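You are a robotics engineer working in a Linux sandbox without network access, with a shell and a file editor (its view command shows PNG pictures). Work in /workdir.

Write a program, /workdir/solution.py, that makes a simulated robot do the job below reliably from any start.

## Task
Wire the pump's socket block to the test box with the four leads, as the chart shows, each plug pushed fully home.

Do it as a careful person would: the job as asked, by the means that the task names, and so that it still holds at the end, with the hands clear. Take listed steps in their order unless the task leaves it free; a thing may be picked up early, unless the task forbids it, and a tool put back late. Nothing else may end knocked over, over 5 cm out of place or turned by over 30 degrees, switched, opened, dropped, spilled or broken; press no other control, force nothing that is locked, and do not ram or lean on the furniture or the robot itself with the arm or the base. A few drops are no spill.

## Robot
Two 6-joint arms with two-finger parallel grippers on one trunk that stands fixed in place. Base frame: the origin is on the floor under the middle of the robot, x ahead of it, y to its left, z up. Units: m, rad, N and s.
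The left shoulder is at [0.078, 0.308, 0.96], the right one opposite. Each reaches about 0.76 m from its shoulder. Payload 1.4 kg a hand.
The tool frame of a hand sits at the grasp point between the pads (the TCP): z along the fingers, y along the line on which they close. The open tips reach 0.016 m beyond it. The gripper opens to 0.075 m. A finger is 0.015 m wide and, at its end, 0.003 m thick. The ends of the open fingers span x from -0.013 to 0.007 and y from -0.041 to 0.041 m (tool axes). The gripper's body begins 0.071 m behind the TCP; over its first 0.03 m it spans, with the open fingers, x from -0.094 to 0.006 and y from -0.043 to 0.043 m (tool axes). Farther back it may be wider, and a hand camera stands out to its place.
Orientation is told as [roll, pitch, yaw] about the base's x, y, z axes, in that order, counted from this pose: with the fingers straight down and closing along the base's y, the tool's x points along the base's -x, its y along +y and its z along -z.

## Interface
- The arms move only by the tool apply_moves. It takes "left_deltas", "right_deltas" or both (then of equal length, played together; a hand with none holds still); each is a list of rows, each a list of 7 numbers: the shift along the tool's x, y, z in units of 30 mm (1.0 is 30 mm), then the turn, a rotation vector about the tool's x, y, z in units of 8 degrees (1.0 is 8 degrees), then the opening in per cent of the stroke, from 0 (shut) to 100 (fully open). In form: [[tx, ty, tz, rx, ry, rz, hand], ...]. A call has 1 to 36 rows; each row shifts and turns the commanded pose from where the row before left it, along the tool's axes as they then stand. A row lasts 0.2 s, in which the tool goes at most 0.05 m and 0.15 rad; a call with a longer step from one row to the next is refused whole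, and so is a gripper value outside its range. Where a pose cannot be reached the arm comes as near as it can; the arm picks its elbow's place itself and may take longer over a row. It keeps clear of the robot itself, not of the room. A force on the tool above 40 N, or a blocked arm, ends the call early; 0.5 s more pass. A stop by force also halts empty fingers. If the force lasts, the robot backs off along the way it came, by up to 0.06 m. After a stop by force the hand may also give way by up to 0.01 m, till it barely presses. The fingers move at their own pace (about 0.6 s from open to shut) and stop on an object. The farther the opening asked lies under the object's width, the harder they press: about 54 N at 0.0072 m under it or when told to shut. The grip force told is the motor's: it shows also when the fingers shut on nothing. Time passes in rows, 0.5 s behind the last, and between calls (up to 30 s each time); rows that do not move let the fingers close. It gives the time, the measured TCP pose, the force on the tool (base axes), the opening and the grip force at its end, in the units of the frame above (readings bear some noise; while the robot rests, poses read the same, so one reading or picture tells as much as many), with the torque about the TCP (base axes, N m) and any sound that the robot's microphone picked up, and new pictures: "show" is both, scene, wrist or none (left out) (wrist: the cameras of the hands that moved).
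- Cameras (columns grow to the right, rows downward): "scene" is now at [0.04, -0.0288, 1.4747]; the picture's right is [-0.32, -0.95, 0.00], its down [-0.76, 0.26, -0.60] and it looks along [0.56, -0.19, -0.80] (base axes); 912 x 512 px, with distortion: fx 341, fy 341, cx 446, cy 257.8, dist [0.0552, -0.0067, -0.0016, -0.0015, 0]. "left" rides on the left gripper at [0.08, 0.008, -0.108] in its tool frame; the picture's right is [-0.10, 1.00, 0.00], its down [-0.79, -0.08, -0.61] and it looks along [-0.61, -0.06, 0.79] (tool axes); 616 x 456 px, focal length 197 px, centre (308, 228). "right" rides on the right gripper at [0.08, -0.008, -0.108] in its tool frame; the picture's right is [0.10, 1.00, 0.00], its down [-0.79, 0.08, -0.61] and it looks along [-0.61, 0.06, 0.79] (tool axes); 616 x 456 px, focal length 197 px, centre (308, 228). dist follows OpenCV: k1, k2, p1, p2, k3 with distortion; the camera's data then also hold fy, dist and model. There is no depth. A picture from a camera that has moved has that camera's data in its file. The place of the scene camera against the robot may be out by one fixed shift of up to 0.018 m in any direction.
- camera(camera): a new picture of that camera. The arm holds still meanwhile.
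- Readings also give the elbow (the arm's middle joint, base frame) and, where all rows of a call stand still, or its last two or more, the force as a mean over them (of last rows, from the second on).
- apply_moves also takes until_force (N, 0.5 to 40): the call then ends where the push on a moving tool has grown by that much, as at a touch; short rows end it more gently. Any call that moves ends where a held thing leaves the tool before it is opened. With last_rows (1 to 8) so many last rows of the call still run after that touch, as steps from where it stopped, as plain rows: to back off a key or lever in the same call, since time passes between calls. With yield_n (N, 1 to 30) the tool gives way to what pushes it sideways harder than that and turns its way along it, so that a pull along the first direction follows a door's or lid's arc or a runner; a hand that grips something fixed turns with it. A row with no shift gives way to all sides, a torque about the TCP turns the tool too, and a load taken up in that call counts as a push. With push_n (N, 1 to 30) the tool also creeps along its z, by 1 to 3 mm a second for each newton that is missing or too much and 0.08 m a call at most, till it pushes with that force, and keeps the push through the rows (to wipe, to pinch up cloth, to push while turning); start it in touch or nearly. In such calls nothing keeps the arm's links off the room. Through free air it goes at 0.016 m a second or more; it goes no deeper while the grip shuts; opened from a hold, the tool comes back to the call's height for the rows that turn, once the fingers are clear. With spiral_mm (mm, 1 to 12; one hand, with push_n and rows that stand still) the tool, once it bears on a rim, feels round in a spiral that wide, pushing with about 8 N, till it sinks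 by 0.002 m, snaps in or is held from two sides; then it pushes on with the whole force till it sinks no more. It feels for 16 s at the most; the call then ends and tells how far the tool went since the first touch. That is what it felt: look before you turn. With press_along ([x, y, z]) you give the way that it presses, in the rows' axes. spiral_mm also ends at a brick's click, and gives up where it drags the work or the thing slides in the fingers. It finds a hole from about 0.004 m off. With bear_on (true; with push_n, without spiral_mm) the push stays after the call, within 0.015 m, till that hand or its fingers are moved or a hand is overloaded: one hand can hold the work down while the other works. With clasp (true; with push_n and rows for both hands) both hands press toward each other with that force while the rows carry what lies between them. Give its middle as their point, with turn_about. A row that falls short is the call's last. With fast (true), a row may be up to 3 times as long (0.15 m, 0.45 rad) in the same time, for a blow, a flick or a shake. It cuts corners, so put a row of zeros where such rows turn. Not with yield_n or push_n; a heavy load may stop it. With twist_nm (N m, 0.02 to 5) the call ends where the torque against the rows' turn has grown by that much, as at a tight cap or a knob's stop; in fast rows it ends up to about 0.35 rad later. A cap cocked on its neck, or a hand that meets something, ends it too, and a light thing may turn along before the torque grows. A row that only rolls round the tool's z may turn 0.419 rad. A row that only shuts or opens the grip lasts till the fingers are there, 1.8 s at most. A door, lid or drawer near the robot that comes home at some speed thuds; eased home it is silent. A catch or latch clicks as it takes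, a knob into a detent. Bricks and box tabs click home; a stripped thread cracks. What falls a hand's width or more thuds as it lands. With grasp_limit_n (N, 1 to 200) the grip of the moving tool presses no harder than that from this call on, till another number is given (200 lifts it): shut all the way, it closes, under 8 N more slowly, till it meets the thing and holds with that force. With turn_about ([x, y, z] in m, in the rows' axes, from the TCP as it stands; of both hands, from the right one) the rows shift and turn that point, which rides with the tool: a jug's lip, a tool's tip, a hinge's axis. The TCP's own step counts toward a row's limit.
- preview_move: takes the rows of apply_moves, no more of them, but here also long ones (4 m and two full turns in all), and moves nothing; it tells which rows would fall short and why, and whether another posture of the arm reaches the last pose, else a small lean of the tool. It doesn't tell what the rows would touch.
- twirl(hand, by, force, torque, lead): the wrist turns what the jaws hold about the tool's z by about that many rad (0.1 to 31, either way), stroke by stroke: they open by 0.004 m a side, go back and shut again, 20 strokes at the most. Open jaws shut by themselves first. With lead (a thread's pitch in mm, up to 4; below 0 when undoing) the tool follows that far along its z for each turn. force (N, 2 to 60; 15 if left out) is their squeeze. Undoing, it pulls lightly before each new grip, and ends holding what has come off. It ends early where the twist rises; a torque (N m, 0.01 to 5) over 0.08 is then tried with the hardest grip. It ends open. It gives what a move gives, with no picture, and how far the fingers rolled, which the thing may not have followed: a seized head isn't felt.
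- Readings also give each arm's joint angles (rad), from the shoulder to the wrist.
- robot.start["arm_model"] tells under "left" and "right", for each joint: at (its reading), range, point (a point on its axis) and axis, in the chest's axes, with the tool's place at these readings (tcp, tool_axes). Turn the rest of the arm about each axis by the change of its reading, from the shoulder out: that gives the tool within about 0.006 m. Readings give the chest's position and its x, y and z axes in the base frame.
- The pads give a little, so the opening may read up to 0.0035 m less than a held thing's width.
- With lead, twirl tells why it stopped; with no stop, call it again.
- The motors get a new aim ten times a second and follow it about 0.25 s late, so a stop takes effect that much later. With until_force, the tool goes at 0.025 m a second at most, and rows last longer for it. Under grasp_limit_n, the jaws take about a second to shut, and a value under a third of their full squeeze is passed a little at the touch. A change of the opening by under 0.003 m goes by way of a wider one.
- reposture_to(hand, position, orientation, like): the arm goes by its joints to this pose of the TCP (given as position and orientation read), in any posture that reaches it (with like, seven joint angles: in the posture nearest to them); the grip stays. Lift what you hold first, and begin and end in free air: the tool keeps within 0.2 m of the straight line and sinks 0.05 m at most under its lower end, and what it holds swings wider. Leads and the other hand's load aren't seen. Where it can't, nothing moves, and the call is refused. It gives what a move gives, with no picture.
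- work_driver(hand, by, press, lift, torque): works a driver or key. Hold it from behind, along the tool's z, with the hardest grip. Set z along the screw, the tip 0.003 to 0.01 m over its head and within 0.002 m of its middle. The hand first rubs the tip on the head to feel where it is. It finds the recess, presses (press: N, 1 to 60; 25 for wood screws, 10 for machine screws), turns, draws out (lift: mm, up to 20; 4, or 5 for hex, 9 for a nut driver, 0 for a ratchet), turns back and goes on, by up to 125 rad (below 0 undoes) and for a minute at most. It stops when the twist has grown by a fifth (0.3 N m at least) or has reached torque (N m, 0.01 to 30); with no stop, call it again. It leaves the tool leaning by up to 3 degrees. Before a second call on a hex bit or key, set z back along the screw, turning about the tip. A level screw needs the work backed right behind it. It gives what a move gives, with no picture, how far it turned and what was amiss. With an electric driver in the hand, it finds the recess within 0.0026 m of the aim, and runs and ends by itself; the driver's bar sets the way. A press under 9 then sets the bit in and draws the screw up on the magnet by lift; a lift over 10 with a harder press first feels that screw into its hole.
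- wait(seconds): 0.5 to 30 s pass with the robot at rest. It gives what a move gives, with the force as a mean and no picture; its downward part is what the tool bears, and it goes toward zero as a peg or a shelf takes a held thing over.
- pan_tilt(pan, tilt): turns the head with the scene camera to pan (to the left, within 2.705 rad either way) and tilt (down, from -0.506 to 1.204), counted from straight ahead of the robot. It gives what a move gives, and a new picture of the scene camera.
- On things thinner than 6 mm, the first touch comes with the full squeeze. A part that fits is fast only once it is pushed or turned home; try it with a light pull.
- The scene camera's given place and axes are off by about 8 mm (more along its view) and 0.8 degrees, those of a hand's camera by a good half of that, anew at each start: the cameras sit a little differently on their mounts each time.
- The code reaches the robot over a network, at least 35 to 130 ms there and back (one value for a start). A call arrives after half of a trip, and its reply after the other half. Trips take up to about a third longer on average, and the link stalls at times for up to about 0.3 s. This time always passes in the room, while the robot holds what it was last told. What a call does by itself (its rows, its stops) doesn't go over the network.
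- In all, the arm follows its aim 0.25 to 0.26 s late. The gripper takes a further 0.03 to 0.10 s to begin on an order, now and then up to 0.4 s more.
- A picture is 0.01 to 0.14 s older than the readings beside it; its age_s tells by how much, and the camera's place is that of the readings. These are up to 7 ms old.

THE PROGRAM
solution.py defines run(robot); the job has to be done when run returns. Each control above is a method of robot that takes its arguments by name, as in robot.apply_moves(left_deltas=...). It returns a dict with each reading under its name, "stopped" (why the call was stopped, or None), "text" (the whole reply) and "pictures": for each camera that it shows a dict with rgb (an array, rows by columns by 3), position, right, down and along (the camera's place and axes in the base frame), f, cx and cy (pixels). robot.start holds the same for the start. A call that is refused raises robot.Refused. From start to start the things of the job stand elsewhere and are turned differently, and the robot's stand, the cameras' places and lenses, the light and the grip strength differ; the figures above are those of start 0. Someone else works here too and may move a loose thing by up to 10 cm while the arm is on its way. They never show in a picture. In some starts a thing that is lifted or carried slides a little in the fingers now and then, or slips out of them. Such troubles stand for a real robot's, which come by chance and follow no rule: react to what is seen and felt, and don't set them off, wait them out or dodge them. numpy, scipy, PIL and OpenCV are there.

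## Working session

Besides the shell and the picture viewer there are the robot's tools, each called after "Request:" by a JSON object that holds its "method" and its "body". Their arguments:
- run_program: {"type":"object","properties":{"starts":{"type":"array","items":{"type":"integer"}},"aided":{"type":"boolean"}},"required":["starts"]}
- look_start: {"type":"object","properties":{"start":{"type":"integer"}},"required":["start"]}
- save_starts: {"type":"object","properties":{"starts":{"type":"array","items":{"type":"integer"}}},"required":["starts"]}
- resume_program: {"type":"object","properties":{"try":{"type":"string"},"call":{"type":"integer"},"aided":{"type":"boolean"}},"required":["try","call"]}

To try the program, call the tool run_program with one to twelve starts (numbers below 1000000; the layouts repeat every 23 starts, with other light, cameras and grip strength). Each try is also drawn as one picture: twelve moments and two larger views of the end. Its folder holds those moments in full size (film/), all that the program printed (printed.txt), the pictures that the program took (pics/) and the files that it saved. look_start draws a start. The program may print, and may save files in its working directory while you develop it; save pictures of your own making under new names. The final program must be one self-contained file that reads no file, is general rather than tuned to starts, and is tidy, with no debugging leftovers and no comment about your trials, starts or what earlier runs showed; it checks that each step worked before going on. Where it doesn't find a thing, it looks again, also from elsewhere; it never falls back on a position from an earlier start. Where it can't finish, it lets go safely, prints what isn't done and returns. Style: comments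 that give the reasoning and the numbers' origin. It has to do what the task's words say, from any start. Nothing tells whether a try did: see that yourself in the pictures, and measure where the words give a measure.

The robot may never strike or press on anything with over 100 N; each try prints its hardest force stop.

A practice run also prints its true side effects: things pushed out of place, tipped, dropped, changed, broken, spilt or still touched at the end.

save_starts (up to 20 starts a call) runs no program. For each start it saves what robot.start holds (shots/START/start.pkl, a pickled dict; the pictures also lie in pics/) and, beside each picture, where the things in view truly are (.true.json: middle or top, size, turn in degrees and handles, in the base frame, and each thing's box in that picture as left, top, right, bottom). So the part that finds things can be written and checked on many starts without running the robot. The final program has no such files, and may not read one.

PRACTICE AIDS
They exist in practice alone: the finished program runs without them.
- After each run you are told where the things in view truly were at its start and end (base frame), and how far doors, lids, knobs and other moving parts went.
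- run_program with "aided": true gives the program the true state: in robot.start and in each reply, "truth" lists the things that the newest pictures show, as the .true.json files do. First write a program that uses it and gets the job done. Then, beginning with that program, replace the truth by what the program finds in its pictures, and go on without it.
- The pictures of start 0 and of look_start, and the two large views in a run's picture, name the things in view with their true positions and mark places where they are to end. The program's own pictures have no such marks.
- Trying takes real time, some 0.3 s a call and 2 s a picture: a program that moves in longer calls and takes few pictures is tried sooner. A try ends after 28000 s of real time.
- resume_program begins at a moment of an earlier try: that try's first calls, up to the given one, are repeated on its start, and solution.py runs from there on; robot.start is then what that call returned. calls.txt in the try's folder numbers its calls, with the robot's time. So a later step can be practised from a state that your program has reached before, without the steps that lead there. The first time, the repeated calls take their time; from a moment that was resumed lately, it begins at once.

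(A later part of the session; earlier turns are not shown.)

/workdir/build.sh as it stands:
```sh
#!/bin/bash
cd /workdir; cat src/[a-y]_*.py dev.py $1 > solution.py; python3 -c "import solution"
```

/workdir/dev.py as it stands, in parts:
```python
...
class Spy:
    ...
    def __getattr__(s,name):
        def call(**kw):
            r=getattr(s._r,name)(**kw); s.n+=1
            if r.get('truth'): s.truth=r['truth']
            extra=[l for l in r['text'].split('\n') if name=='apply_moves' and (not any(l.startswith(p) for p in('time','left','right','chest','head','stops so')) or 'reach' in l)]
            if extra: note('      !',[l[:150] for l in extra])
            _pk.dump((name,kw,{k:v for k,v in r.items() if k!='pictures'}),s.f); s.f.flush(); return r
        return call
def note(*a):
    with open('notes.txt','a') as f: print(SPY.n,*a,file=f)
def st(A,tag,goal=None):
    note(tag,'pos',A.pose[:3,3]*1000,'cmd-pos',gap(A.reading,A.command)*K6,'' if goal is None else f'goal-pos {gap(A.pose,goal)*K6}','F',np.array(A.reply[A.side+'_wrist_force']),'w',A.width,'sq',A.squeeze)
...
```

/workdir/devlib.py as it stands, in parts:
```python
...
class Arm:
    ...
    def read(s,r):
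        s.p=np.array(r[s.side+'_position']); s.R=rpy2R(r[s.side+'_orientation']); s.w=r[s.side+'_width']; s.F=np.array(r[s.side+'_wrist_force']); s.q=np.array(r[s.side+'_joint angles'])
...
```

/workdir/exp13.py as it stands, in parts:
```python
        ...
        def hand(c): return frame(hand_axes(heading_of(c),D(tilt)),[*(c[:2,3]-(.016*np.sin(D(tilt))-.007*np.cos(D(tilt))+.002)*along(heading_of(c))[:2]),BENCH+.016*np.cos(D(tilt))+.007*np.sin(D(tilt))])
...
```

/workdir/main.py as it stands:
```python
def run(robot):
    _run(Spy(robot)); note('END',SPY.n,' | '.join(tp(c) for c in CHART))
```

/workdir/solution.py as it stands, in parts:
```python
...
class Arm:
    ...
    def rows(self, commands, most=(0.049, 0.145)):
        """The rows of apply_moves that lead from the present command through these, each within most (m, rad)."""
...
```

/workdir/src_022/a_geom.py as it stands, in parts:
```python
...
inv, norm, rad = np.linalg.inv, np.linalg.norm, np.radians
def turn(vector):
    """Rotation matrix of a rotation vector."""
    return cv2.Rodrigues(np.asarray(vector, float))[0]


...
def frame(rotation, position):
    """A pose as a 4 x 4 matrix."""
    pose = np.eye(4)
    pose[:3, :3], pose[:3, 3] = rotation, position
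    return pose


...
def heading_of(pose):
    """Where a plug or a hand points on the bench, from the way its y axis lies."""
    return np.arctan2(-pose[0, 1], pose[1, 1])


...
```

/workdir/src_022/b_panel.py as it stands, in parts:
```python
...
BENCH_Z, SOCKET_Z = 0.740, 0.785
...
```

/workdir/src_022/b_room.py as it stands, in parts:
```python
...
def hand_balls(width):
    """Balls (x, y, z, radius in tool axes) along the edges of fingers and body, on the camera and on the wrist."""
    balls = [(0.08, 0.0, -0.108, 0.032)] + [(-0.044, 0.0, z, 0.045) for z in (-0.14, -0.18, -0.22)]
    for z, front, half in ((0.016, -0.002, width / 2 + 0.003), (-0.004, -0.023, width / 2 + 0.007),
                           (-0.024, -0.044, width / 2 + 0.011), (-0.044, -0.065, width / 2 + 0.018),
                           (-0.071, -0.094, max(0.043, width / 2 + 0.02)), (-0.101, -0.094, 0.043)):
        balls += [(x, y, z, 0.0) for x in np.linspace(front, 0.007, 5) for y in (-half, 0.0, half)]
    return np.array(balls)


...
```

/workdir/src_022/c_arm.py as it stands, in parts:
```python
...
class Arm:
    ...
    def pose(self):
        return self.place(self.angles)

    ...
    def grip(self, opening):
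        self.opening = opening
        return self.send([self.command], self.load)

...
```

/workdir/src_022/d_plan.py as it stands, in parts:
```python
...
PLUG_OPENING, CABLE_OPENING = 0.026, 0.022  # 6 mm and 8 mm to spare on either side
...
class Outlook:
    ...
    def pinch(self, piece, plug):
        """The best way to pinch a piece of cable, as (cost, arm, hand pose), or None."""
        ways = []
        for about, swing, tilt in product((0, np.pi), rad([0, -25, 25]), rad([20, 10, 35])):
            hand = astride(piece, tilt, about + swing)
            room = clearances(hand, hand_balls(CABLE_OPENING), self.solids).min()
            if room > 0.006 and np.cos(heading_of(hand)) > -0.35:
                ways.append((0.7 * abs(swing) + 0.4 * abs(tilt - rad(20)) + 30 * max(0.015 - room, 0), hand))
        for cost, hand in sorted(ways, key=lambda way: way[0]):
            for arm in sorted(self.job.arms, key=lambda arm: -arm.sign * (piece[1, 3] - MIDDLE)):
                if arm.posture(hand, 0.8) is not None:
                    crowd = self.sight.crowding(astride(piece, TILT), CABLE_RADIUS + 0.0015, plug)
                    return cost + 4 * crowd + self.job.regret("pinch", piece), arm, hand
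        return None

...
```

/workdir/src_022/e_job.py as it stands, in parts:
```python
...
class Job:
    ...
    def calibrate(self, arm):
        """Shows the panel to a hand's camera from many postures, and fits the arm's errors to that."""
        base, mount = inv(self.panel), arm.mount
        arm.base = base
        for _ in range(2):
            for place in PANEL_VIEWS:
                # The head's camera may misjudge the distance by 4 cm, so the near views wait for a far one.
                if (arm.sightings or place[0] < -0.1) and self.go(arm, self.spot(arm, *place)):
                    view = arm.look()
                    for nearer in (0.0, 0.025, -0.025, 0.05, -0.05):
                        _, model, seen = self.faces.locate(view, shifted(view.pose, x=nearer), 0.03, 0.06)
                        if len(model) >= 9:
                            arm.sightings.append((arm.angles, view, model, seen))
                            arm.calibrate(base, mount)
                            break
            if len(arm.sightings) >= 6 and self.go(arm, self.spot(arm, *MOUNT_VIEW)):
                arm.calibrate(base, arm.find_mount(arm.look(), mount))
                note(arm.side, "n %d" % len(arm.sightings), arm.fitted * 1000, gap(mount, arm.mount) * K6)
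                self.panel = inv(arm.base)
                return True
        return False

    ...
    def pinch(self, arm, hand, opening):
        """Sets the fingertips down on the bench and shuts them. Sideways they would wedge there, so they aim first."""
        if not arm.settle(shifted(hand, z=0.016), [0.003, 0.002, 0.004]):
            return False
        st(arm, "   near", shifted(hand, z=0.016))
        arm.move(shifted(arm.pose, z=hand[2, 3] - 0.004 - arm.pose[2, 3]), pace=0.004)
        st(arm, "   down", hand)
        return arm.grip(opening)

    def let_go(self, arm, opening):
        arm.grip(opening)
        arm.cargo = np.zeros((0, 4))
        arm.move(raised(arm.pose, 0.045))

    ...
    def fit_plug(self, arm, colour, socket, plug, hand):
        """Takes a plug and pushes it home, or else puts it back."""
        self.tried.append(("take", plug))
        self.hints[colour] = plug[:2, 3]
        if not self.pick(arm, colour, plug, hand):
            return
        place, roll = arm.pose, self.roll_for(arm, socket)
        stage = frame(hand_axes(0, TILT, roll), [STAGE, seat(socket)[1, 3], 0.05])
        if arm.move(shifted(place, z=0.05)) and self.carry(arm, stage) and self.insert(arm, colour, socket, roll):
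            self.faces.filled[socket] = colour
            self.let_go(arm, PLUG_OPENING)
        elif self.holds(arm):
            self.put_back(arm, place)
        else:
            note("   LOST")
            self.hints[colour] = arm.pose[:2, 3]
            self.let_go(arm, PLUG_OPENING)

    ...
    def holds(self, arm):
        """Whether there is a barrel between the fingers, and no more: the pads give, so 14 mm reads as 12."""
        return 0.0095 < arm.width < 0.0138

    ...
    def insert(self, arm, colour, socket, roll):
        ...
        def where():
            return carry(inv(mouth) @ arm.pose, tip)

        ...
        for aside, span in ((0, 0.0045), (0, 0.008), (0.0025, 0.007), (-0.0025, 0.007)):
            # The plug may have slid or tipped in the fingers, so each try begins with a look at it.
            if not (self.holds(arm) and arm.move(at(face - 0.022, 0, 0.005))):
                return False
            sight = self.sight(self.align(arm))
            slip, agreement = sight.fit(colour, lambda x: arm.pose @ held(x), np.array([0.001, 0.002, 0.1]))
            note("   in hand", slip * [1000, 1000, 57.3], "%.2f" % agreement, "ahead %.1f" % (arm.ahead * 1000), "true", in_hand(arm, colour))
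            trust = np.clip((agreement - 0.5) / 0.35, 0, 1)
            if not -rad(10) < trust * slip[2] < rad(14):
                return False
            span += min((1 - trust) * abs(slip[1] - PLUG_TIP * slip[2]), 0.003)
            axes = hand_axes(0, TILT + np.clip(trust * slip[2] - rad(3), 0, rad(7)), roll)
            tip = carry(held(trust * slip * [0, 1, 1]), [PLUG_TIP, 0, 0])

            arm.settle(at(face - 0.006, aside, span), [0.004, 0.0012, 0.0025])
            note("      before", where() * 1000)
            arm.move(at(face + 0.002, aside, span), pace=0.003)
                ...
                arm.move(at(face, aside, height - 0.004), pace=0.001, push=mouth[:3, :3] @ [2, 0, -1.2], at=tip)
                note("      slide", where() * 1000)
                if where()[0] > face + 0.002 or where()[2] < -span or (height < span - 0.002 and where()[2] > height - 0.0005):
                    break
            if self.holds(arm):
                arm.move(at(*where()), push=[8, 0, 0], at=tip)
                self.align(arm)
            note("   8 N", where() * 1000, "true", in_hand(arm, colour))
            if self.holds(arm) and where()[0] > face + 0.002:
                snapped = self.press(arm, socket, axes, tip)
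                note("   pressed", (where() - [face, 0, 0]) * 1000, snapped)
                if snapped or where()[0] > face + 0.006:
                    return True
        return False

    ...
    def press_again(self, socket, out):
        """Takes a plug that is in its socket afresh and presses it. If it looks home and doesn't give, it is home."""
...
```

```bash
cd /workdir; cat src/b_panel.py; cat lib.py nn.sh t29.py t46.py
```

```text
# ---------------------------------------------------------------- the socket panel
# The pump's block and the test box stand side by side with their faces in one plane.
# Panel frame: origin in the EARTH socket, x into the sockets, y to the left, z up.
# Figures are measured on straightened close-ups, in mm to the right of EARTH and above it.
BENCH_Z, SOCKET_Z = 0.740, 0.785
SOCKETS = {"EARTH": 0, "U": 45, "V": 90, "Z": 135,
           "L": 215, "N": 255, "PE": 295, "8 uF": 335, "12 uF": 375, "16 uF": 415}
RING_RADIUS, HOLE_RADIUS = 9.4, 2.4
# The print on the faces, a landmark a line: its middle's height, its size, its letters and their edges.
PRINT = [(20.7, 7.8, "EARTH", (-17.7, -11.4, -10.8, -3.2, -2.8, 4.2, 4.2, 10.4, 10.9, 17.6)),
         (20.7, 14.8, "U", (38.2, 51.2)), (20.7, 14.8, "V", (83.0, 96.8)), (20.7, 14.8, "Z", (129.0, 141.0)),
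         (20.7, 14.8, "L", (209.5, 221.0)), (20.7, 14.8, "N", (248.0, 261.0)),
         (20.7, 14.8, "PE", (281.8, 293.6, 296.2, 308.3)),
         (20.6, 11.8, "8uF", (317.3, 326.0, 332.3, 340.6, 342.8, 351.6)),
         (20.5, 9.6, "12uF", (357.5, 364.2, 364.8, 371.5, 376.3, 383.0, 384.6, 392.0)),
         (20.5, 9.6, "16uF", (397.5, 404.2, 404.8, 411.5, 416.3, 423.0, 424.6, 432.0)),
         (-28.1, 14.8, "PU", (38.2, 50.0, 52.3, 65.0)), (-28.1, 14.8, "MP", (67.5, 82.4, 85.3, 97.0)),
         (-28.3, 14.4, "TE", (263.2, 275.2, 277.0, 288.7)), (-28.3, 14.4, "ST", (290.3, 302.5, 303.4, 315.3)),
         (-28.3, 14.4, "BOX", (322.8, 335.0, 336.6, 351.0, 352.2, 365.8)),
         (57.0, 14.4, "ISO", (316.8, 320.0, 322.0, 334.5, 336.0, 350.2)),
         (57.0, 14.4, "TED", (378.0, 390.0, 391.0, 402.7, 405.0, 417.5))]
# Pen strokes of each letter, as digit pairs on a grid from 0 to 8, left to right and bottom to top.
STROKES = {"U": "08 02 20 60 82 88", "V": "08 40 88", "Z": "08 88 00 80", "L": "08 00 80",
           "N": "00 08 80 88", "P": "00 08 68 87 85 53 03", "E": "88 08 04 74 04 00 80",
           "M": "00 08 40 88 80", "T": "08 88 48 40", "S": "87 58 28 06 15 73 82 60 30 01",
           "B": "00 08 58 76 54 04 54 82 60 00", "O": "30 02 06 38 58 86 82 50 30",
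           "X": "00 88 44 08 80", "I": "40 48", "D": "00 08 48 86 82 40 00", "A": "00 48 80 72 12",
           "R": "00 08 68 86 54 04 44 80", "H": "00 08 04 84 88 80", "F": "88 08 04 74 04 00",
           "u": "06 01 30 82 86 80", "1": "06 48 40 00 80", "2": "06 28 68 86 00 80",
           "6": "77 48 16 02 30 60 82 65 04", "8": "44 06 28 68 86 44 02 20 60 82 44"}
SHEET_LEFT, SHEET_TOP, SHEET_SIZE = -70, 100, (550, 180)


def panel_point(right, up=0.0, out=0.0):
    """Panel coordinates (m) of a place given in mm to the right, up and out of the faces."""
    return np.stack(np.broadcast_arrays(-out * MM, -right * MM, up * MM), -1).astype(float)


def draw_faces(scale):
    """The bright print of the faces, with scale pixels a mm, and the boxes round its landmarks."""
    fine = 8
    sheet = np.zeros((SHEET_SIZE[1] * fine, SHEET_SIZE[0] * fine), np.uint8)

    def at(right, up):
        return round((right - SHEET_LEFT) * fine - 0.5), round((SHEET_TOP - up) * fine - 0.5)

    marks = []
    for right in SOCKETS.values():
        cv2.circle(sheet, at(right, 0), round(RING_RADIUS * fine), 255, -1)
        cv2.circle(sheet, at(right, 0), round(HOLE_RADIUS * fine), 0, -1)
        marks.append((right - 12, right + 12, -12, 11.5))
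    for middle, size, letters, edges in PRINT:
        pen = 0.185 * size
        for letter, left, right in zip(letters, edges[::2], edges[1::2]):
            line = [at(left + pen / 2 + int(a) / 8 * (right - left - pen), middle + (int(b) / 8 - 0.5) * (size - pen))
                    for a, b in STROKES[letter].split()]
            cv2.polylines(sheet, [np.array(line)], False, 255, round(pen * fine))
        marks.append((edges[0] - 1.5, edges[-1] + 1.5, middle - 9.5, middle + 9.5))
    size = (round(SHEET_SIZE[0] * scale), round(SHEET_SIZE[1] * scale))
    return cv2.resize(sheet, size, interpolation=cv2.INTER_AREA).astype(np.float32), marks


def peak(scores):
    """The best score of a match and its (column, row), refined by a parabola."""
    row, column = np.unravel_index(np.argmax(scores), scores.shape)
    if not (0 < row < scores.shape[0] - 1 and 0 < column < scores.shape[1] - 1):
        return 0.0, np.array([column, row], float)
    spot = [index + 0.5 * (a - c) / min(a - 2 * b + c, -1e-9) for index, (a, b, c) in
            ((column, scores[row, column - 1:column + 2]), (row, scores[row - 1:row + 2, column]))]
    return scores[row, column], np.array(spot)


class Faces:
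    """Finds a camera's place against the panel from the rings and the print."""
    SCALE = 2

    def __init__(self):
        sheet, self.marks = draw_faces(self.SCALE)
        self.sheet = cv2.GaussianBlur(sheet, (0, 0), 0.8 * self.SCALE)
        rows, columns = np.indices(sheet.shape)
        self.grid = panel_point(SHEET_LEFT + (columns + 0.5) / self.SCALE, SHEET_TOP - (rows + 0.5) / self.SCALE)
        self.filled = {}  # the sockets that hold a plug, with its colour

    def straighten(self, view, pose):
        at = view.pixels(self.grid, pose).astype(np.float32)
        # White and yellow print is bright in red; the faces and the green bench are dark in it.
        return cv2.remap(view.rgb[..., 0].astype(np.float32), at[..., 0], at[..., 1], cv2.INTER_CUBIC)

    def matches(self, flat, reach, least):
        """For each landmark, its scores over all shifts up to reach (mm)."""
        n = round(reach * self.SCALE)
        for (left, right, bottom, top), socket in zip_longest(self.marks, SOCKETS):
            c0, c1 = (round((v - SHEET_LEFT) * self.SCALE) for v in (left, right))
            r0, r1 = (round((SHEET_TOP - v) * self.SCALE) for v in (top, bottom))
            window = flat[r0 - n:r1 + n, c0 - n:c1 + n]
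            scores = cv2.matchTemplate(window, self.sheet[r0:r1, c0:c1], cv2.TM_CCOEFF_NORMED)
            if socket not in self.filled and window.std() > 5 and scores.max() > least:
                yield self.grid[r0:r1, c0:c1].mean((0, 1)), scores

    def locate(self, view, guess, shift, tilt):
        """The camera's pose in the panel frame, the landmarks that agree with it, and their pixels.

        shift (m) and tilt (rad) tell how far the guessed pose may be out.
        """
        nothing = guess, np.zeros((0, 3)), np.zeros((0, 2))
        reach = min(30, round(3 * shift / MM))
        maps = [s for _, s in self.matches(self.straighten(view, guess), reach, 0.6)]
        if len(maps) < 3:
            return nothing
        # The shift that most landmarks vote for; the slack lets them differ by perspective.
        votes = sum(cv2.GaussianBlur(cv2.dilate(np.maximum(s - 0.5, 0), np.ones((11, 11))), (0, 0), 3) for s in maps)
        column, row = peak(votes)[1] / self.SCALE - reach
        step = np.r_[-panel_point(column, -row), 0, 0, 0]
        for reach in (8, 4, 2.5):
            pose = nudged(guess, step)
            model, seen = [], []
            for middle, scores in self.matches(self.straighten(view, pose), reach, 0.7):
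                score, spot = peak(scores)
                column, row = spot / self.SCALE - reach
                if score > (0.9 if abs(middle[2]) < 0.005 else 0.8) - 0.02 * (reach - 2.5):
                    model.append(middle)
                    seen.append(view.pixels(middle + panel_point(column, -row), pose))
            if len(model) < 3:
                return nothing
            model, seen = np.array(model), np.array(seen)

            def misfit(x, noise=0.2 * reach / 2.5):
                return np.r_[softened((view.pixels(model, nudged(guess, x)) - seen) / noise), x[:3] / shift, x[3:] / tilt]

            step = least_squares(misfit, step, x_scale=0.01).x
        pose = nudged(guess, step)
        agree = norm(view.pixels(model, pose) - seen, axis=1) < 0.7
        return pose, model[agree], seen[agree]

    def search(self, view):
        """The panel's pose on the bench as a distant view shows it, and how well it matches."""
        sheet = cv2.GaussianBlur(self.sheet, (0, 0), 1.5 * self.SCALE)[130:280:4, 80:1020:4]
        model = self.grid[130:280:4, 80:1020:4]
        red = view.rgb[..., 0].astype(np.float32)

        def placed(x):
            return frame(turn([0, 0, x[2]]), [x[0], x[1], SOCKET_Z])

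        rows, columns = np.indices((110, 620))
        wall = panel_point(2.0 * columns - 620, 110 - 2.0 * rows)
        found = []
        for ahead in np.arange(0.40, 0.66, 0.05):
            for heading in np.radians(np.arange(-24, 25, 3)):
                plane = placed([ahead, 0, heading])
                scores = cv2.matchTemplate(view.sample(red, carry(plane, wall)), sheet, cv2.TM_CCOEFF_NORMED)
                row, column = np.unravel_index(np.argmax(scores), scores.shape)
                middle = panel_point(200.0)
                ray = carry(plane, wall[row, column] - model[0, 0] + middle) - view.pose[:3, 3]
                spot = view.pose[:3, 3] + ray * (SOCKET_Z - view.pose[2, 3]) / ray[2] - plane[:3, :3] @ middle
                found.append((scores[row, column], spot[0], spot[1], heading))

        def mismatch(x):
            return -cv2.matchTemplate(view.sample(red, carry(placed(x), model)), sheet, cv2.TM_CCOEFF_NORMED)[0, 0]

        first = np.array(max(found)[1:])
        simplex = first + np.r_[[np.zeros(3)], np.diag([0.004, 0.004, 0.02])]
        best = minimize(mismatch, first, method="Nelder-Mead", options={"initial_simplex": simplex, "xatol": 2e-4})
        return placed(best.x), -best.fun
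import os; os.environ["OMP_NUM_THREADS"]="1"; os.environ["OPENBLAS_NUM_THREADS"]="1"
import glob,pickle,json,time,os,sys
for _f in sorted(glob.glob('/workdir/src/[a-y]_*.py')): exec(compile(open(_f).read(),_f,'exec'))
from mont import mont
np.set_printoptions(precision=2,suppress=True,linewidth=170)
def load(run):
    f=open((glob.glob(f'/workdir/runs/{run}/log.pkl')+glob.glob(f'/workdir/runs/{run}*/log.pkl'))[0],'rb'); L=[]
    while True:
        try: L.append(pickle.load(f))
        except EOFError: return L
def up(rgb): return rgb[::-1,::-1,::-1].copy()
def crop(im,x,y,w,h,k): return cv2.resize(im[y:y+h,x:x+w],None,fx=k,fy=k,interpolation=cv2.INTER_CUBIC)
def label(im,t): cv2.putText(im,str(t),(5,22),0,.7,(0,0,255),2); return im
def shots(run):
    out=[]
    for side,tag,vd,pose,w,truth,ib in pickle.load(open(glob.glob(f'/workdir/runs/{run}*/shots.pkl')[0],'rb')):
        v=View.__new__(View); v.__dict__=vd; out.append((side,tag,v,pose,w,truth,ib))
    return out
def boxes_on(im,v,B=None):
    for b in (FIXTURES if B is None else B):
        c=np.array([[x,y,z] for x in b[:2] for y in b[2:4] for z in (BENCH,b[4])])
        for i in range(8):
            for j in (1,2,4):
                if not i&j:
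                    p=np.linspace(c[i],c[i|j],20); p=p[((p-v.pose[:3,3])@v.pose[:3,2])>.03]
                    if len(p)>1: cv2.polylines(im,[(v.pixels(p)*16).astype(np.int32)],False,(255,0,255),1,cv2.LINE_AA,4)
    return im
def kept(run):
    f=open((glob.glob(f'/workdir/runs/{run}/shots.pkl')+glob.glob(f'/workdir/runs/{run}*/shots.pkl'))[0],'rb'); out=[]
    while True:
        try: n,tag,side,vd,pose,filled,truth=pickle.load(f)
        except EOFError: return out
        v=View.__new__(View); v.__dict__=vd; out.append((n,tag,side,v,pose,filled,truth))
def grid(ims,cols,name='v/a.png'):
    h,w=ims[0].shape[:2]; ims=ims+[np.zeros_like(ims[0])]*(-len(ims)%cols)
    cv2.imwrite(name,np.vstack([np.hstack(ims[i:i+cols]) for i in range(0,len(ims),cols)]))
#!/bin/bash
grep -v -e creep -e align -e slide -e 'seen.*doubt [4-9]' -e 'seen.*doubt [1-9][0-9]' -e '  f [12]' -e before -e ' near ' runs/$1/notes.txt | sed 's/cmd-pos \[[^]]*\]//' | cut -c1-${2:-170}
from lib import *
K=kept(sys.argv[1]); want=[int(x) for x in sys.argv[2:]]
ims=[label(up(k[3].rgb),f'{k[0]} {k[1]}') for k in K if k[0] in want]
grid(ims,min(len(ims),3))
from lib import *
import re
def tplug(t,y0):
    h=rad(t['yaw']+90); e=rad(t['tilt']-90); d=np.array([np.cos(e)*np.cos(h),np.cos(e)*np.sin(h),np.sin(e)])
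    if d[0]<0: d=-d
    return np.array(t['centre'])-[.491,y0,.785],d
def y0_of(L):
    T=[r['truth'] for n,kw,r in L if r.get('truth')]
    for tr in T[::-1]:
        ys=[t['centre'][1] for t in tr if t['name']=='green plug' and abs(t['centre'][0]-.483)<.003 and abs(t['centre'][2]-.785)<.003]
        if len(ys)==2: return round(max(ys)*200)/200
def vec(l): return np.array([float(v) for v in l.split('[')[1].split(']')[0].split()])
if __name__=='__main__':
  for d in sorted(glob.glob(f'runs/{sys.argv[1]}_*')):
    run=d[5:]; L=load(run); y0=y0_of(L); N=open(d+'/notes.txt').read().split('\n'); cur=None; tries=[]
    for l in N:
        m=re.match(r'(\d+) == (\w+) (.*)',l)
        if m: colour,socket=m[2],m[3]
        if ' do fit' in l: side=l.split()[4]
        if 'in hand' in l: cur=dict(c=colour,s=socket,side=side,n=int(l.split()[0]),slip=vec(l),ag=l.split(']')[1].split()[0],path=[],ok=False); tries.append(cur)
        if cur is not None and re.match(r'\d+\s+(before|touch|slide|8 N)',l) and socket in SOCKETS:
            i=int(l.split()[0]); T=[tplug(t,y0) for t in L[i][2]['truth'] if t['name']==colour+' plug'] if L[i][2].get('truth') else []
            if not T: T=[tplug(t,y0) for t in L[i-1][2].get('truth',[]) if t['name']==colour+' plug']
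            if T:
                s=panel_point(SOCKETS[socket]); c,dd=min(T,key=lambda x:norm(x[0]-s)); tip=(c+.026*dd-s)*1000
                cur['path'].append('%s(%.0f,%.1f,%.1f)'%(l.split()[1][0],tip[0]-4,tip[1],tip[2])); cur['pitch']=np.degrees(np.arcsin(dd[2])); 
        if 'pressed' in l and cur is not None: cur['ok']='True' in l; cur['pr']=l.split('pressed')[1]
    for t in tries:
        if not t['ok'] or len(sys.argv)>2: print(run[9:],t['n'],t['c'],t['s'],t['side'][0],t['slip'],t['ag'],'up %.0f'%t.get('pitch',99),' '.join(t['path']),t.get('pr',''))
    print('   ',run,len(tries),sum(t['ok'] for t in tries))
```

```bash
cd /workdir; grep -h '   down' runs/022_*/notes.txt | sed 's/.*goal-pos \[\([^]]*\)\].*/\1/' | awk '{print $3}' | sort -n | tr '\n' ' '; echo; grep -n -B6 -A8 'force' runs/022_start4/notes.txt | cut -c1-220 | head -60; python3 t46.py 022 | cut -c1-260
```

```text
-15.2 -2.1 -2.1 -2. -2. -1.9 -1.8 -1.8 -1.7 -1.7 -1.2 -1.1 -1. -1. -0.8 -0.7 -0.7 -0.7 -0.7 -0.7 -0.6 -0.5 -0.5 -0.5 -0.4 -0.3 -0.3 -0.3 -0.3 -0.2 -0.2 -0.1 -0.1 -0.1 -0.1 -0. -0. -0. 0. 0. 0. 0.1 0.1 0.1 0.1 0.1 0.1 0.1 0.1 0.2 0.2 0.2 0.2 0.2 0.2 0.2 0.2 0.2 0.3 0.3 0.3 0.3 0.3 0.3 0.4 0.4 0.4 0.4 0.4 0.4 0.4 0.4 0.4 0.4 0.4 0.5 0.5 0.5 0.5 0.5 0.5 0.5 0.5 0.5 0.5 0.5 0.5 0.5 0.6 0.6 0.6 0.6 0.6 0.6 0.6 0.7 0.7 0.7 0.7 0.7 0.7 0.7 0.8 0.8 0.8 0.8 0.8 0.8 0.8 0.8 0.9 0.9 0.9 0.9 0.9 0.9 0.9 0.9 0.9 0.9 0.9 0.9 1. 1. 1. 1. 1. 1. 1. 1. 1.1 1.1 1.1 1.1 1.2 1.3 1.3 1.3 1.3 1.4 1.5 1.5 1.5 1.7 1.7 1.7 1.8 1.8 2. 2. 2.3 
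332-555    drag 4.5 (-41,-435,-25 h-1) (-78,-420,-25 h-1) -> (95,-501,-38 h-29)
333-555    truth (137,-529,-38 h144 t90) (-16,-215,0 h0 t90)
334-555   do drag 1.31 right ['(-38,-435,-43 h-26)', '(-41,-435,-25 h-1)', '(-78,-420,-25 h-1)']
335-559    profile [ 0.   0.   0.   0.   0.   0.   0.   0.5  4.4  9.2 10.  10.   8.6  4.2  0.5  0.   0.   0.   0. ]
336-561    near pos [ -40.2 -433.4   -6.5] cmd-pos [ -5.1   4.5 -11.6   0.1   1.1   1.6] goal-pos [ 0.1 -0.5 -2.6 -0.  -0.2 -0. ] F [-3.5 -2.1  6.1] w 0.0217 sq 0.1
337-562    down pos [ -35.1 -433.2   -9.9] cmd-pos [-12.9   4.6 -30.1  -0.6   4.4   1. ] goal-pos [ -4.9  -0.7 -15.2  -0.9   2.7  -0.8] F [-22.2  -1.6  20.5] w 0.0216 sq 0.1
338:563       ! ['stopped in row 1 (right hand): the force on the tool passed its limit at 40 N (the readings are from after the stop); the commanded pose is now the me']
339-563    pinched pos [ -34.6 -433.3   -9. ] cmd-pos [0. 0. 0. 0. 0. 0.]  F [-4.4  1.3  2.6] w 0.0001 sq 0.3
340-563    dragged pos [ -34.6 -433.3   -9. ] cmd-pos [0. 0. 0. 0. 0. 0.]  F [-4.4  1.3  2.6] w 0.0001 sq 0.3
341-566 == red U
342-569 view right (-100,-455,140 h-0)
343-570    seen red (127,-523,-38 h-37) 0.85 38 doubt 0.0
344-570    seen red (-75,-312,-38 h-99) 0.38 11 doubt 7.2
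345-570    seen red (-50,-201,-38 h64) 0.38 38 doubt 7.3
346-570    orders [3.2] [inf] []
    022_start1 8 8
10 457 red L r [-2.3  1.  -7.1] 0.82 up 0 b(-5,-0.0,2.0) t(-0,4.5,1.5) s(-0,-0.0,-5.5) s(-0,-2.0,-12.0) 8(-0,-2.0,-12.0) 
10 550 red U r [-0.5  0.1 -7.4] 0.81 up 2 b(-1,0.5,5.9) t(2,-0.5,-0.1) s(3,0.5,-0.1) 8(4,0.5,-0.1) 
    022_start10 10 8
    022_start11 8 8
12 153 green EARTH l [ 0.5 -3.7  0.4] 0.59 up 12 b(-0,1.0,11.0) t(1,-0.4,8.5) s(1,0.0,6.0) s(1,-1.0,1.0) s(1,-1.0,-0.6) 8(3,0.0,0.4)  [ 7.2  0.6 -6.7] False
12 518 red L r [-0.2  1.3 -3.8] 0.70 up -5 b(-0,0.4,3.3) t(3,-0.1,-0.3) s(3,-0.1,-0.3) s(4,0.9,-0.3) 8(4,-0.1,-0.3) 
12 576 red U r [  0.3  -0.  -10.6] 0.84 up 99  
12 632 red U r [-3.2  2.2 -7.2] 0.80 up 2 b(-8,-4.5,2.9) t(-0,-0.5,7.9) s(-0,-4.5,-3.1) s(-0,-5.0,-10.1) 8(-0,-5.1,-13.1)  [  1.9 -18.2 -19.9] False
12 661 red U r [-3.5  1.7 -8.4] 0.82 up 2 b(-5,0.5,8.9) t(-0,-1.5,7.5) s(-0,-3.5,1.9) s(-0,-7.0,-6.1) s(-0,-6.0,-15.1) 8(-0,-6.5,-19.1) 
12 679 red U r [-3.1  2.2 -7.5] 0.82 up 2 b(-4,1.5,8.4) t(-0,0.5,4.9) s(1,1.5,0.9) s(1,1.5,-1.1) s(1,1.5,-1.1) 8(1,1.5,-1.1) 
12 698 red U r [-3.2  1.6 -7.2] 0.80 up 2 b(-6,-2.5,8.9) t(-0,-2.5,10.9) s(-0,-6.5,-1.1) s(-0,-7.5,-7.1) 8(-0,-9.1,-13.1)  [  0.9 -17.1 -13.8] False
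12 752 red U r [-2.4  2.  -6.4] 0.85 up 5 b(-8,-3.9,0.3) t(-0,3.1,4.3) s(-0,0.1,-3.7) 8(-0,-0.9,-4.7) 
    022_start12 15 7
14 153 green PE l [-1.1 -2.6  2.9] 0.72 up 0 b(-0,0.5,9.5) t(-0,1.5,6.5) s(-0,2.0,4.5) s(-0,2.0,-3.5) 8(-0,1.5,-4.0) 
14 218 yellow 12 uF r [-1.3 -1.4 -6.4] 0.87 up 0 b(-2,-0.5,3.0) t(2,-0.5,-0.5) s(3,-0.5,0.0) 8(4,-0.5,0.0) 
    022_start14 10 8
16 321 blue V l [-1.   1.6 -8.1] 0.80 up 1 b(-5,3.0,-1.0) t(1,1.0,0.0) s(3,0.0,0.5) s(4,0.0,-0.1) 8(7,0.0,-0.5)  [12.3  0.1  3.6] False
16 369 blue N l [-0.4 -0.  -3.7] 0.78 up -1 b(-4,2.5,3.0) t(-0,-0.9,2.5) s(1,-1.5,-1.0) s(1,-1.5,-2.0) 8(1,-1.5,-1.5) 
16 384 blue N l [-0.1  0.9  7.5] 0.86 up -4 b(-6,3.2,7.2) t(-0,-2.3,9.7) s(-0,0.2,3.2) s(1,-1.8,-2.8) s(3,-2.8,-4.3) 8(7,-2.8,-3.8)  [ 9.4  0.7 -3.5] False
    022_start16 9 6
17 338 red U r [  0.1  -0.3 -11.4] 0.83 up 99  
17 506 green PE l [-0.2 -2.2  1.5] 0.69 up 3 b(-0,3.0,7.9) t(-0,3.0,4.9) s(-0,3.5,-0.1) 8(-0,3.5,-2.6) 
    022_start17 10 8
    022_start3 8 8
4 195 green PE l [ 0.5 -4.4  5.5] 0.60 up 0 b(-1,4.5,8.0) t(-0,7.0,2.0) s(-0,4.0,-1.0) s(-0,0.0,-5.0) 8(-0,-1.0,-6.0) 
4 348 yellow Z r [-1.7 -1.3 -5.8] 0.80 up -2 b(-2,1.9,5.1) t(3,-0.1,-0.4) s(4,0.5,0.1) 8(5,0.5,0.1) 
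    022_start4 10 8
    022_start41 8 8
6 153 green PE l [ 0.7 -4.3  4.3] 0.67 up 0 b(-0,2.5,6.5) t(-0,2.5,4.5) s(-0,3.0,-1.5) s(-0,-0.0,-6.0) 8(-0,-0.5,-7.0) 
    022_start6 9 8
7 339 blue V l [-0.8  2.6 -8.9] 0.89 up 3 b(-5,1.0,-1.5) t(1,-0.5,-0.5) s(1,-0.0,-1.1) s(1,-0.0,-1.1) s(1,-0.0,-1.1) s(1,-0.0,-1.1) s(1,-0.0,-1.1) s(1,-0.0,-1.1) s(1,-0.0,-1.1) s(1,-0.0,-0.6) 8(1,-0.0,-0.6) 
7 502 red L r [ 0.4  0.8 -9.6] 0.73 up 1 b(-0,3.8,-2.5) t(-0,-0.6,-4.0) s(-0,-1.1,-6.5) s(-0,-0.1,-11.5) 8(-0,-0.1,-11.5) 
    022_start7 10 8
```

```bash
cd /workdir; grep -A14 '== again' runs/022_*/notes.txt | sed 's/cmd-pos \[[^]]*\]//' | cut -c1-200 | head -90; grep -h ' n [0-9]' runs/022_*/notes.txt | cut -c1-200
```

```text
runs/022_start12/notes.txt:899 == again EARTH 0.0018258352991425795
runs/022_start12/notes.txt-903       align 7 [ 0.2 -0.3 -0.2 -0.2  0.   0.1]
runs/022_start12/notes.txt-913       ! ['stopped in row 9 (left hand): the arm was blocked; the commanded pose is now the measured one']
runs/022_start12/notes.txt-913    f 17 pos [-23.8  -1.   12.5]   F [-1.1 -1.   0.7] w 0.0125 sq 52.7
runs/022_start12/notes.txt-915       ! ['heard: snap', 'stopped in row 10 (left hand): the arm was blocked; the commanded pose is now the measured one']
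runs/022_start12/notes.txt-915    f 20 pos [-18.7  -0.5  13.1]   F [-0.7 -1.7  1. ] w 0.0124 sq 53.4
runs/022_start12/notes.txt-917       ! ['stopped in row 10 (left hand): the arm was blocked; the commanded pose is now the measured one']
runs/022_start12/notes.txt-917    f 22 pos [-18.8  -0.3  13.3]   F [-1.2 -1.2 -0.1] w 0.0124 sq 53.1
runs/022_start12/notes.txt-919       align 6 [-0.9  0.5 -0.6 -0.  -0.2 -0.1]
runs/022_start12/notes.txt-919    again 6.5 pos [-20.1  -0.1  12.9]   F [ 0.8 -1.3  1.3] w 0.0124 sq 52.6
runs/022_start12/notes.txt-922    seated PE [2.9] 0.77 truth (-16,-294,0 h0 t90) (-16,1,0 h0 t91)
runs/022_start12/notes.txt-922    seated PE [2.4] 0.79 truth (-16,-294,0 h0 t90) (-16,1,0 h0 t91)
runs/022_start12/notes.txt-922    seated V [0.7] 0.80 truth (-0,-90,0 h-179 t90) (-16,-254,0 h-2 t91)
runs/022_start12/notes.txt-922    seated V [0.5] 0.78 truth (-0,-90,0 h-179 t90) (-16,-254,0 h-2 t91)
runs/022_start12/notes.txt-922    seated N [1.4] 0.63 truth (-0,-90,0 h-179 t90) (-16,-254,0 h-2 t91)
--
runs/022_start16/notes.txt:533 == again V 0.0016559426965151156
runs/022_start16/notes.txt-536       align 9 [ 0.5  0.1 -0.7 -0.1  0.4 -0.1]
runs/022_start16/notes.txt-545    f 17 pos [-20.6 -87.3  13.1]   F [-16.2   1.    1.2] w 0.0121 sq 51.3
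runs/022_start16/notes.txt-546    f 20 pos [-19.8 -86.9  13.1]   F [-25.2   5.1   0.2] w 0.0121 sq 51.2
runs/022_start16/notes.txt-547    f 22 pos [-18.8 -86.   13.4]   F [-27.8   4.4   1.7] w 0.0121 sq 50.7
runs/022_start16/notes.txt-548    f 24 pos [-17.9 -85.5  13.4]   F [-32.    6.8   1.1] w 0.0121 sq 51.2
runs/022_start16/notes.txt-550       ! ['stopped in row 2 (left hand): the arm was blocked; the commanded pose is now the measured one']
runs/022_start16/notes.txt-550    f 24 pos [-23.8 -89.4  12.8]   F [-1.2  0.5  0.2] w 0.0121 sq 50.7
runs/022_start16/notes.txt-552       align 9 [-0.1  0.1 -0.4  0.1 -0.3  0. ]
runs/022_start16/notes.txt-552    again 0.6 pos [-24.6 -89.7  12.8]   F [ 2.1 -2.2  1.8] w 0.0121 sq 51.2
runs/022_start16/notes.txt-555    seated N [2.7] 0.65 truth (-16,-96,0 h0 t90) (-5,-260,0 h178 t90)
runs/022_start16/notes.txt-555    seated N [2.6] 0.83 truth (-16,-96,0 h0 t90) (-5,-260,0 h178 t90)
runs/022_start16/notes.txt:555 == again N 0.0026547523529109308
runs/022_start16/notes.txt-562       align 16 [ 0.1  0.4 -0.  -0.  -0.1 -0.1]
runs/022_start16/notes.txt-570       ! ['heard: snap']
runs/022_start16/notes.txt-570    f 17 pos [ -20.3 -256.    13.6]   F [-22.3  -0.3   1.4] w 0.0123 sq 51.3
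runs/022_start16/notes.txt-572       ! ['stopped in row 2 (right hand): the arm was blocked; the commanded pose is now the measured one']
runs/022_start16/notes.txt-572    f 20 pos [ -21.8 -256.5   13.5]   F [-1.8  0.2  1.9] w 0.0123 sq 51.2
runs/022_start16/notes.txt-574       align 16 [-0.6  0.6  0.2  0.   0.   0.2]
runs/022_start16/notes.txt-574    again 4.3 pos [ -23.8 -255.2   12.8]   F [-1.6  0.7  0.9] w 0.0123 sq 51.1
runs/022_start16/notes.txt-577    seated L [1.3] 0.82 truth (-0,-51,0 h-180 t90) (-16,-221,0 h0 t90)
runs/022_start16/notes.txt-577    seated L [3.5] 0.85 truth (-0,-51,0 h-180 t90) (-16,-221,0 h0 t90)
runs/022_start16/notes.txt-577    seated U [-0.4] 0.81 truth (-0,-51,0 h-180 t90) (-16,-221,0 h0 t90)
runs/022_start16/notes.txt-577    seated U [1.5] 0.69 truth (-0,-51,0 h-180 t90) (-16,-221,0 h0 t90)
runs/022_start16/notes.txt-582 END 582 (-16,-301,0 h0 t90) (-16,-6,0 h0 t90) | (-16,-381,0 h0 t90) (-16,-141,0 h0 t90) | (-16,-96,0 h0 t90) (-0,-261,0 h-180 t90) | (-0,-51,0 h-180 t90) (-16,-221,0 h0 
31 right n 8 [ -2.  -21.8   1.2 -10.1  -8.3   0.6   3.8   0.7  -0.4 -62.3   5.7  15.8  -2.3  12.4   0.7] [ 1.1 -0.5  3.4 -0.1  0.5 -0.2]
63 left n 8 [ 25.3  10.8  -3.3  11.6  -5.5  -3.   -6.8 -11.7   8.9  26.5  -8.2  35.6   4.9   8.2  -0.1] [0.7 0.3 6.9 0.6 0.3 0.2]
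31 right n 8 [ 19.9 -10.7  -0.3   0.9 -15.7   9.4   0.7 -14.5  12.8 -37.6  35.3   8.8  -4.6   7.2   5.8] [-2.4 -0.3  3.3 -0.2  0.   0.1]
63 left n 8 [  4.8 -10.7   2.8  -3.9  -1.8 -12.4   8.   -1.2   8.9 -42.4  21.6 -74.6   0.4  14.6   1.8] [-0.2 -0.7 -0.3 -0.   0.6  0.3]
31 right n 8 [ 54.1  11.1  -1.5   0.7 -28.9  16.4 -13.1   1.1  16.  -15.6  13.8 -37.3  -8.7  10.4   3.6] [ 10.4   4.5 -10.3  -0.8   0.5   0.2]
63 left n 8 [-18.3  -0.7   1.    3.1  14.7  -8.3  18.8  -4.    3.  -59.2  12.  -31.   -0.5  13.   -1.9] [ 6.4 -3.3 -3.2  0.2  0.4  0.2]
31 right n 8 [ 41.4  -5.   -4.3  -3.4 -16.1   7.  -13.4  -5.2   8.6  59.3  -3.  -12.7  -6.9  12.3  -0.1] [-8.8  2.3 15.  -0.7  0.8  0. ]
87 left n 10 [ -6.8   5.7  -4.3  15.2  17.5 -12.1  17.7 -42.1  20.   76.6  46.  -49.   -7.8   8.    7.6] [ 6.6 -0.6 -2.3 -0.5  0.   0.8]
31 right n 8 [ 12.1  11.2   3.3   1.3 -13.9  16.7   9.2  -1.5   4.6 -47.3  22.9 -19.3   4.1   7.2   0.2] [ 4.1  1.6  3.1  0.1  0.3 -0.1]
63 left n 8 [ 10.7   1.   -6.6   2.3  -1.6  -0.7  -3.5 -11.3   5.4  -5.4 -22.3 -12.7   1.9   6.5  -2.8] [ 8.6  1.9 -8.6  0.8  0.1  0.1]
31 right n 8 [ 16.4 -13.8   0.3  -4.2  -6.6  -2.7  -9.5 -10.7   4.6 -38.9 -41.3  -6.    2.1  -0.2   3.3] [-1.   3.6  1.3  0.2 -0.3  0.1]
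60 left n 8 [  8.    4.4  -1.5   9.5   0.1  -3.7   1.7 -22.2  15.5   0.6  32.6 -35.    9.3  -1.5  -3.2] [-2.   8.1  3.   0.9 -0.4  0. ]
31 right n 8 [ 16.3 -19.3   0.7  -4.4  -5.8  -3.6  -9.6  -8.3   5.3 -29.5 -11.9  48.3   0.7   8.2  -5.9] [ 5.7  0.9 -0.8 -0.2  0.4 -0.3]
63 left n 8 [ 24.4   6.9  -4.4  10.8 -10.7  -7.8  -2.   -8.6  11.5  34.9   9.7 -59.1   9.2   9.5   2. ] [-3.9  2.   5.2  0.6  0.2  0.3]
31 right n 8 [ 22.2 -10.9  -5.6 -13.9  -7.4  -2.  -11.6 -11.    7.2  54.2 -62.   27.9  -9.1   1.8  -0.1] [ 5.2 -1.3  2.8 -1.2 -0.2  0.1]
63 left n 8 [ -6.5  19.1   4.7  17.6 -10.2   9.   -1.2  -8.1  15.  -21.7 -20.4 -11.    8.4  12.3  -2.1] [4.  3.6 2.2 0.5 0.3 0.3]
31 right n 8 [ 17.9 -31.6   1.8  -5.5 -13.5   7.6   2.1  -6.8  19.1 -50.8  22.2  24.1  -4.1  11.2   1.6] [ 8.8 -5.6 -2.1 -0.5  0.7 -0. ]
63 left n 8 [  7.9   7.3  -7.3  13.7   7.2  -4.    3.9 -26.8  11.3  38.1  23.   10.3   6.    5.3  -0.8] [ 0.2  2.2 -0.6  0.1  0.3  0. ]
31 right n 6 [ 23.6 -13.1  -4.7  -8.8 -26.    4.5  -4.5  -7.3  15.1  -9.9 -56.3  50.9  -0.4  12.1   4.3] [-7.4 -2.9  7.5 -0.4  0.6 -0. ]
63 left n 8 [-12.1  10.6   4.8   7.8  10.1  -3.9  12.9  -9.5  14.1 -15.4  53.8  26.7  -5.1   7.   -4.1] [ 1.3  4.7  1.9  0.1 -0.1 -0.2]
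31 right n 8 [ -1.  -15.4   0.3  -0.9 -13.5  -3.8  -2.2  -5.7   0.5 -60.1   6.1  19.6  -3.6   8.9   3.4] [ 4.9  3.3 -8.  -0.3  0.3 -0.2]
63 left n 8 [ 21.9  -6.   -1.   -1.2   3.1 -20.4   8.8 -13.2  10.1  45.7  51.4 -85.5  -7.2   6.4  -0.1] [ 5.6  4.3 -3.1 -0.   0.3 -0.1]
31 right n 8 [ 22.1  -4.6  -0.9   1.5 -10.2   8.3  -2.6  -4.6   2.8  58.   24.6 -40.7   4.9   9.5  -3.1] [-0.2 -3.6  1.6 -0.3  0.2  0. ]
63 left n 8 [ -3.2   2.2   0.6   5.1  -6.   -2.1   4.6  -6.6  10.5  -8.  -21.1   1.8  -0.8   7.9   1.4] [-1.2 -0.8  7.9  0.2  0.1 -0. ]
```

```bash
cd /workdir; python3 - <<'E'
import re
def sub(f,a,b):
    s=open(f).read(); assert s.count(a)==1,(f,a,s.count(a)); open(f,'w').write(s.replace(a,b))
s=open('src/b_room.py').read()
old=s[s.index('    for z, front, half in ((0.016'):s.index('    return np.array(balls)')]
sub('src/b_room.py',old,'''    # From the body to the fingertips: z, the x of the front edge, and half the width.
    levels, fronts = [-0.101, -0.071, -0.044, -0.024, -0.004, 0.016], [-0.094, -0.094, -0.065, -0.044, -0.023, -0.002]
    halves = np.maximum(width / 2 + np.array([0.0, 0.02, 0.018, 0.011, 0.007, 0.003]), [0.043, 0.043, 0, 0, 0, 0])
    for z in [*np.arange(-0.101, 0.01, 0.01), 0.016]:
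        xs, ys = np.linspace(np.interp(z, levels, fronts), 0.007, 7), np.linspace(-1, 1, 7) * np.interp(z, levels, halves)
        balls += [(x, y, z, 0.0) for x, y in product(xs, ys) if x in xs[[0, -1]] or y in ys[[0, -1]]]
''')
sub('src/d_plan.py','if room > 0.006 and np.cos','if room > 0.008 and np.cos')
sub('src/d_plan.py','30 * max(0.015 - room, 0), hand))','40 * max(0.018 - room, 0), hand))')
sub('src/e_job.py','''        st(arm, "   down", hand)
        return arm.grip(opening)''','''        st(arm, "   down", hand)
        return arm.pose[2, 3] < hand[2, 3] + 0.005 and arm.grip(opening)  # any higher, something is in the way''')
sub('src/e_job.py','if not -rad(10) < trust * slip[2] < rad(14):','if abs(trust * slip[2]) > rad(15):')
sub('src/e_job.py','if self.holds(arm) and where()[0] > face + 0.002:','if self.holds(arm) and where()[0] > face + 0.002 and norm(where()[1:]) < 0.011:')
sub('src/e_job.py','''            self.let_go(arm, PLUG_OPENING)
        elif self.holds(arm):''','''            self.let_go(arm, PLUG_OPENING)
            if socket not in self.home:  # held at an angle it may jam; a fresh grip lines up with it
                self.press_again(socket, 0.003)
        elif self.holds(arm):''')
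sub('src/e_job.py','''                self.panel = inv(arm.base)
''','''                self.panel = frame(turn([0, 0, -heading_of(arm.base)]), [*inv(arm.base)[:2, 3], SOCKET_Z])
''')
E
grep -h '8 N' runs/022_*/notes.txt | sed 's/.*8 N \[\([^]]*\)\].*/\1/' | awk '{printf "%.0f ", sqrt($2*$2+$3*$3)}'; echo; sed -n '/def hand_balls/,/return np/p' src/b_room.py; cat t34.py
```

```text
4 2 2 3 2 1 2 4 5 1 1 1 3 1 9 3 1 2 4 3 2 0 4 1 3 4 7 2 1 2 2 3 13 18 1 17 6 1 1 1 1 8 4 2 2 3 3 2 1 1 3 1 3 1 4 0 4 3 1 1 0 1 2 2 0 5 9 6 3 3 3 0 4 3 2 2 1 10 4 2 2 2 2 1 2 0 1 5 1 3 5 4 4 4 3 11 2 2 2 5 1 2 0 4 3 2 4 4 3 2 9 1 3 
def hand_balls(width):
    """Balls (x, y, z, radius in tool axes) along the edges of fingers and body, on the camera and on the wrist."""
    balls = [(0.08, 0.0, -0.108, 0.032)] + [(-0.044, 0.0, z, 0.045) for z in (-0.14, -0.18, -0.22)]
    # From the body to the fingertips: z, the x of the front edge, and half the width.
    levels, fronts = [-0.101, -0.071, -0.044, -0.024, -0.004, 0.016], [-0.094, -0.094, -0.065, -0.044, -0.023, -0.002]
    halves = np.maximum(width / 2 + np.array([0.0, 0.02, 0.018, 0.011, 0.007, 0.003]), [0.043, 0.043, 0, 0, 0, 0])
    for z in [*np.arange(-0.101, 0.01, 0.01), 0.016]:
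        xs, ys = np.linspace(np.interp(z, levels, fronts), 0.007, 7), np.linspace(-1, 1, 7) * np.interp(z, levels, halves)
        balls += [(x, y, z, 0.0) for x, y in product(xs, ys) if x in xs[[0, -1]] or y in ys[[0, -1]]]
    return np.array(balls)
# offline: planner on kept survey pictures
from lib import *
import lib; exec(open("dev.py").read(),lib.__dict__); from lib import *; Job.sight=lib._sight
lib.note=print
lib.tp=lambda c:""
run=sys.argv[1]; want=[int(x) for x in sys.argv[2:]]
L=load(run)
class R: start=L[0][2]
J=Job(R)
y0={'020_start1':.089,'020_start3':.139,'020_start6':.139,'020_start16':.041,'019':.133}.get(run,.13)
J.panel=frame(np.eye(3),[.491,y0,.785])
for a in J.arms: a.base=inv(J.panel)
for n,tag,side,v,pose,filled,truth in kept(run):
    if tag.split()[0] in('survey','choose') and (not want or n in want):
        c=tag.split()[1]; J.faces.filled=filled; so=[s for s in CHART[c] if s not in filled][0]
        print('==',n,c,so,side,pp(pose),'truth',[(np.round((np.array(t['centre'])-[.491,y0,.785])*1000).tolist(),t['yaw']+90) for t in truth if t['name']==c+' plug'])
        t0=time.time(); O=list(Outlook(J,J.sight(v),c,so).options())
        for o in O: print('    opt %.2f'%o[0],o[1].__name__,o[2][0].side,[pp(x) for x in o[2] if isinstance(x,np.ndarray)])
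        print('    %.1fs'%(time.time()-t0))
```

```bash
cd /workdir; python3 - <<'E'
s=open('dev.py').read()
s=s.replace('''            r=getattr(s._r,name)(**kw); s.n+=1''','''            if name=='apply_moves': kw=fumble(kw)
            r=getattr(s._r,name)(**kw); s.n+=1''')
s=s.replace('''def note(*a):''','''DROP_P=0.0; DROPPED=[0]; _rng=np.random.default_rng()
def fumble(kw):
    """Practice only: opens the grip in the middle of a carry, to try the recovery."""
    key=next(iter(kw)); rows=kw[key]; f=_sys._getframe(2); names=[]
    while f: names.append(f.f_code.co_name); f=f.f_back
    if 'JOB' in globals() and JOB.active and len(JOB.active.cargo) and JOB.holds(JOB.active) and 'fit_plug' in names and 'press' not in names and 'put_back' not in names and 'pick' not in names and DROPPED[0]<2:
        p=DROP_P*(len(rows)/25 if 'insert' not in names else .12)
        if len(rows)>=2 and _rng.random()<p and len(rows)<=32:
            k=int(_rng.integers(0,len(rows))); DROPPED[0]+=1; note('  EMULATED DROP row',k,'of',len(rows),names[:6])
            kw={key:rows[:k]+[[0]*6+[35]]*2+[[0]*7]+rows[k:]}
    return kw
def note(*a):''')
open('dev.py','w').write(s)
E
./build.sh main.py
grep -n "DROP_P" solution.py; python3 t34.py 022_start4 555 2>&1 | tail
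```

```text
1443:DROP_P=0.0; DROPPED=[0]; _rng=np.random.default_rng()
1449:        p=DROP_P*(len(rows)/25 if 'insert' not in names else .12)
== 555 red U right (-21,-584,198 h0) truth [([131.0, -569.0, -38.0], 144.0), ([-8.0, -260.0, 0.0], 0.0)]
   seen red (127,-520,-38 h-37) 0.85 38 doubt 0.0
   seen red (-82,-314,-38 h81) 0.39 32 doubt 6.9
   seen red (-78,-259,-38 h86) 0.35 38 doubt 7.9
   orders [3.2] [inf] []
    1.6s
```

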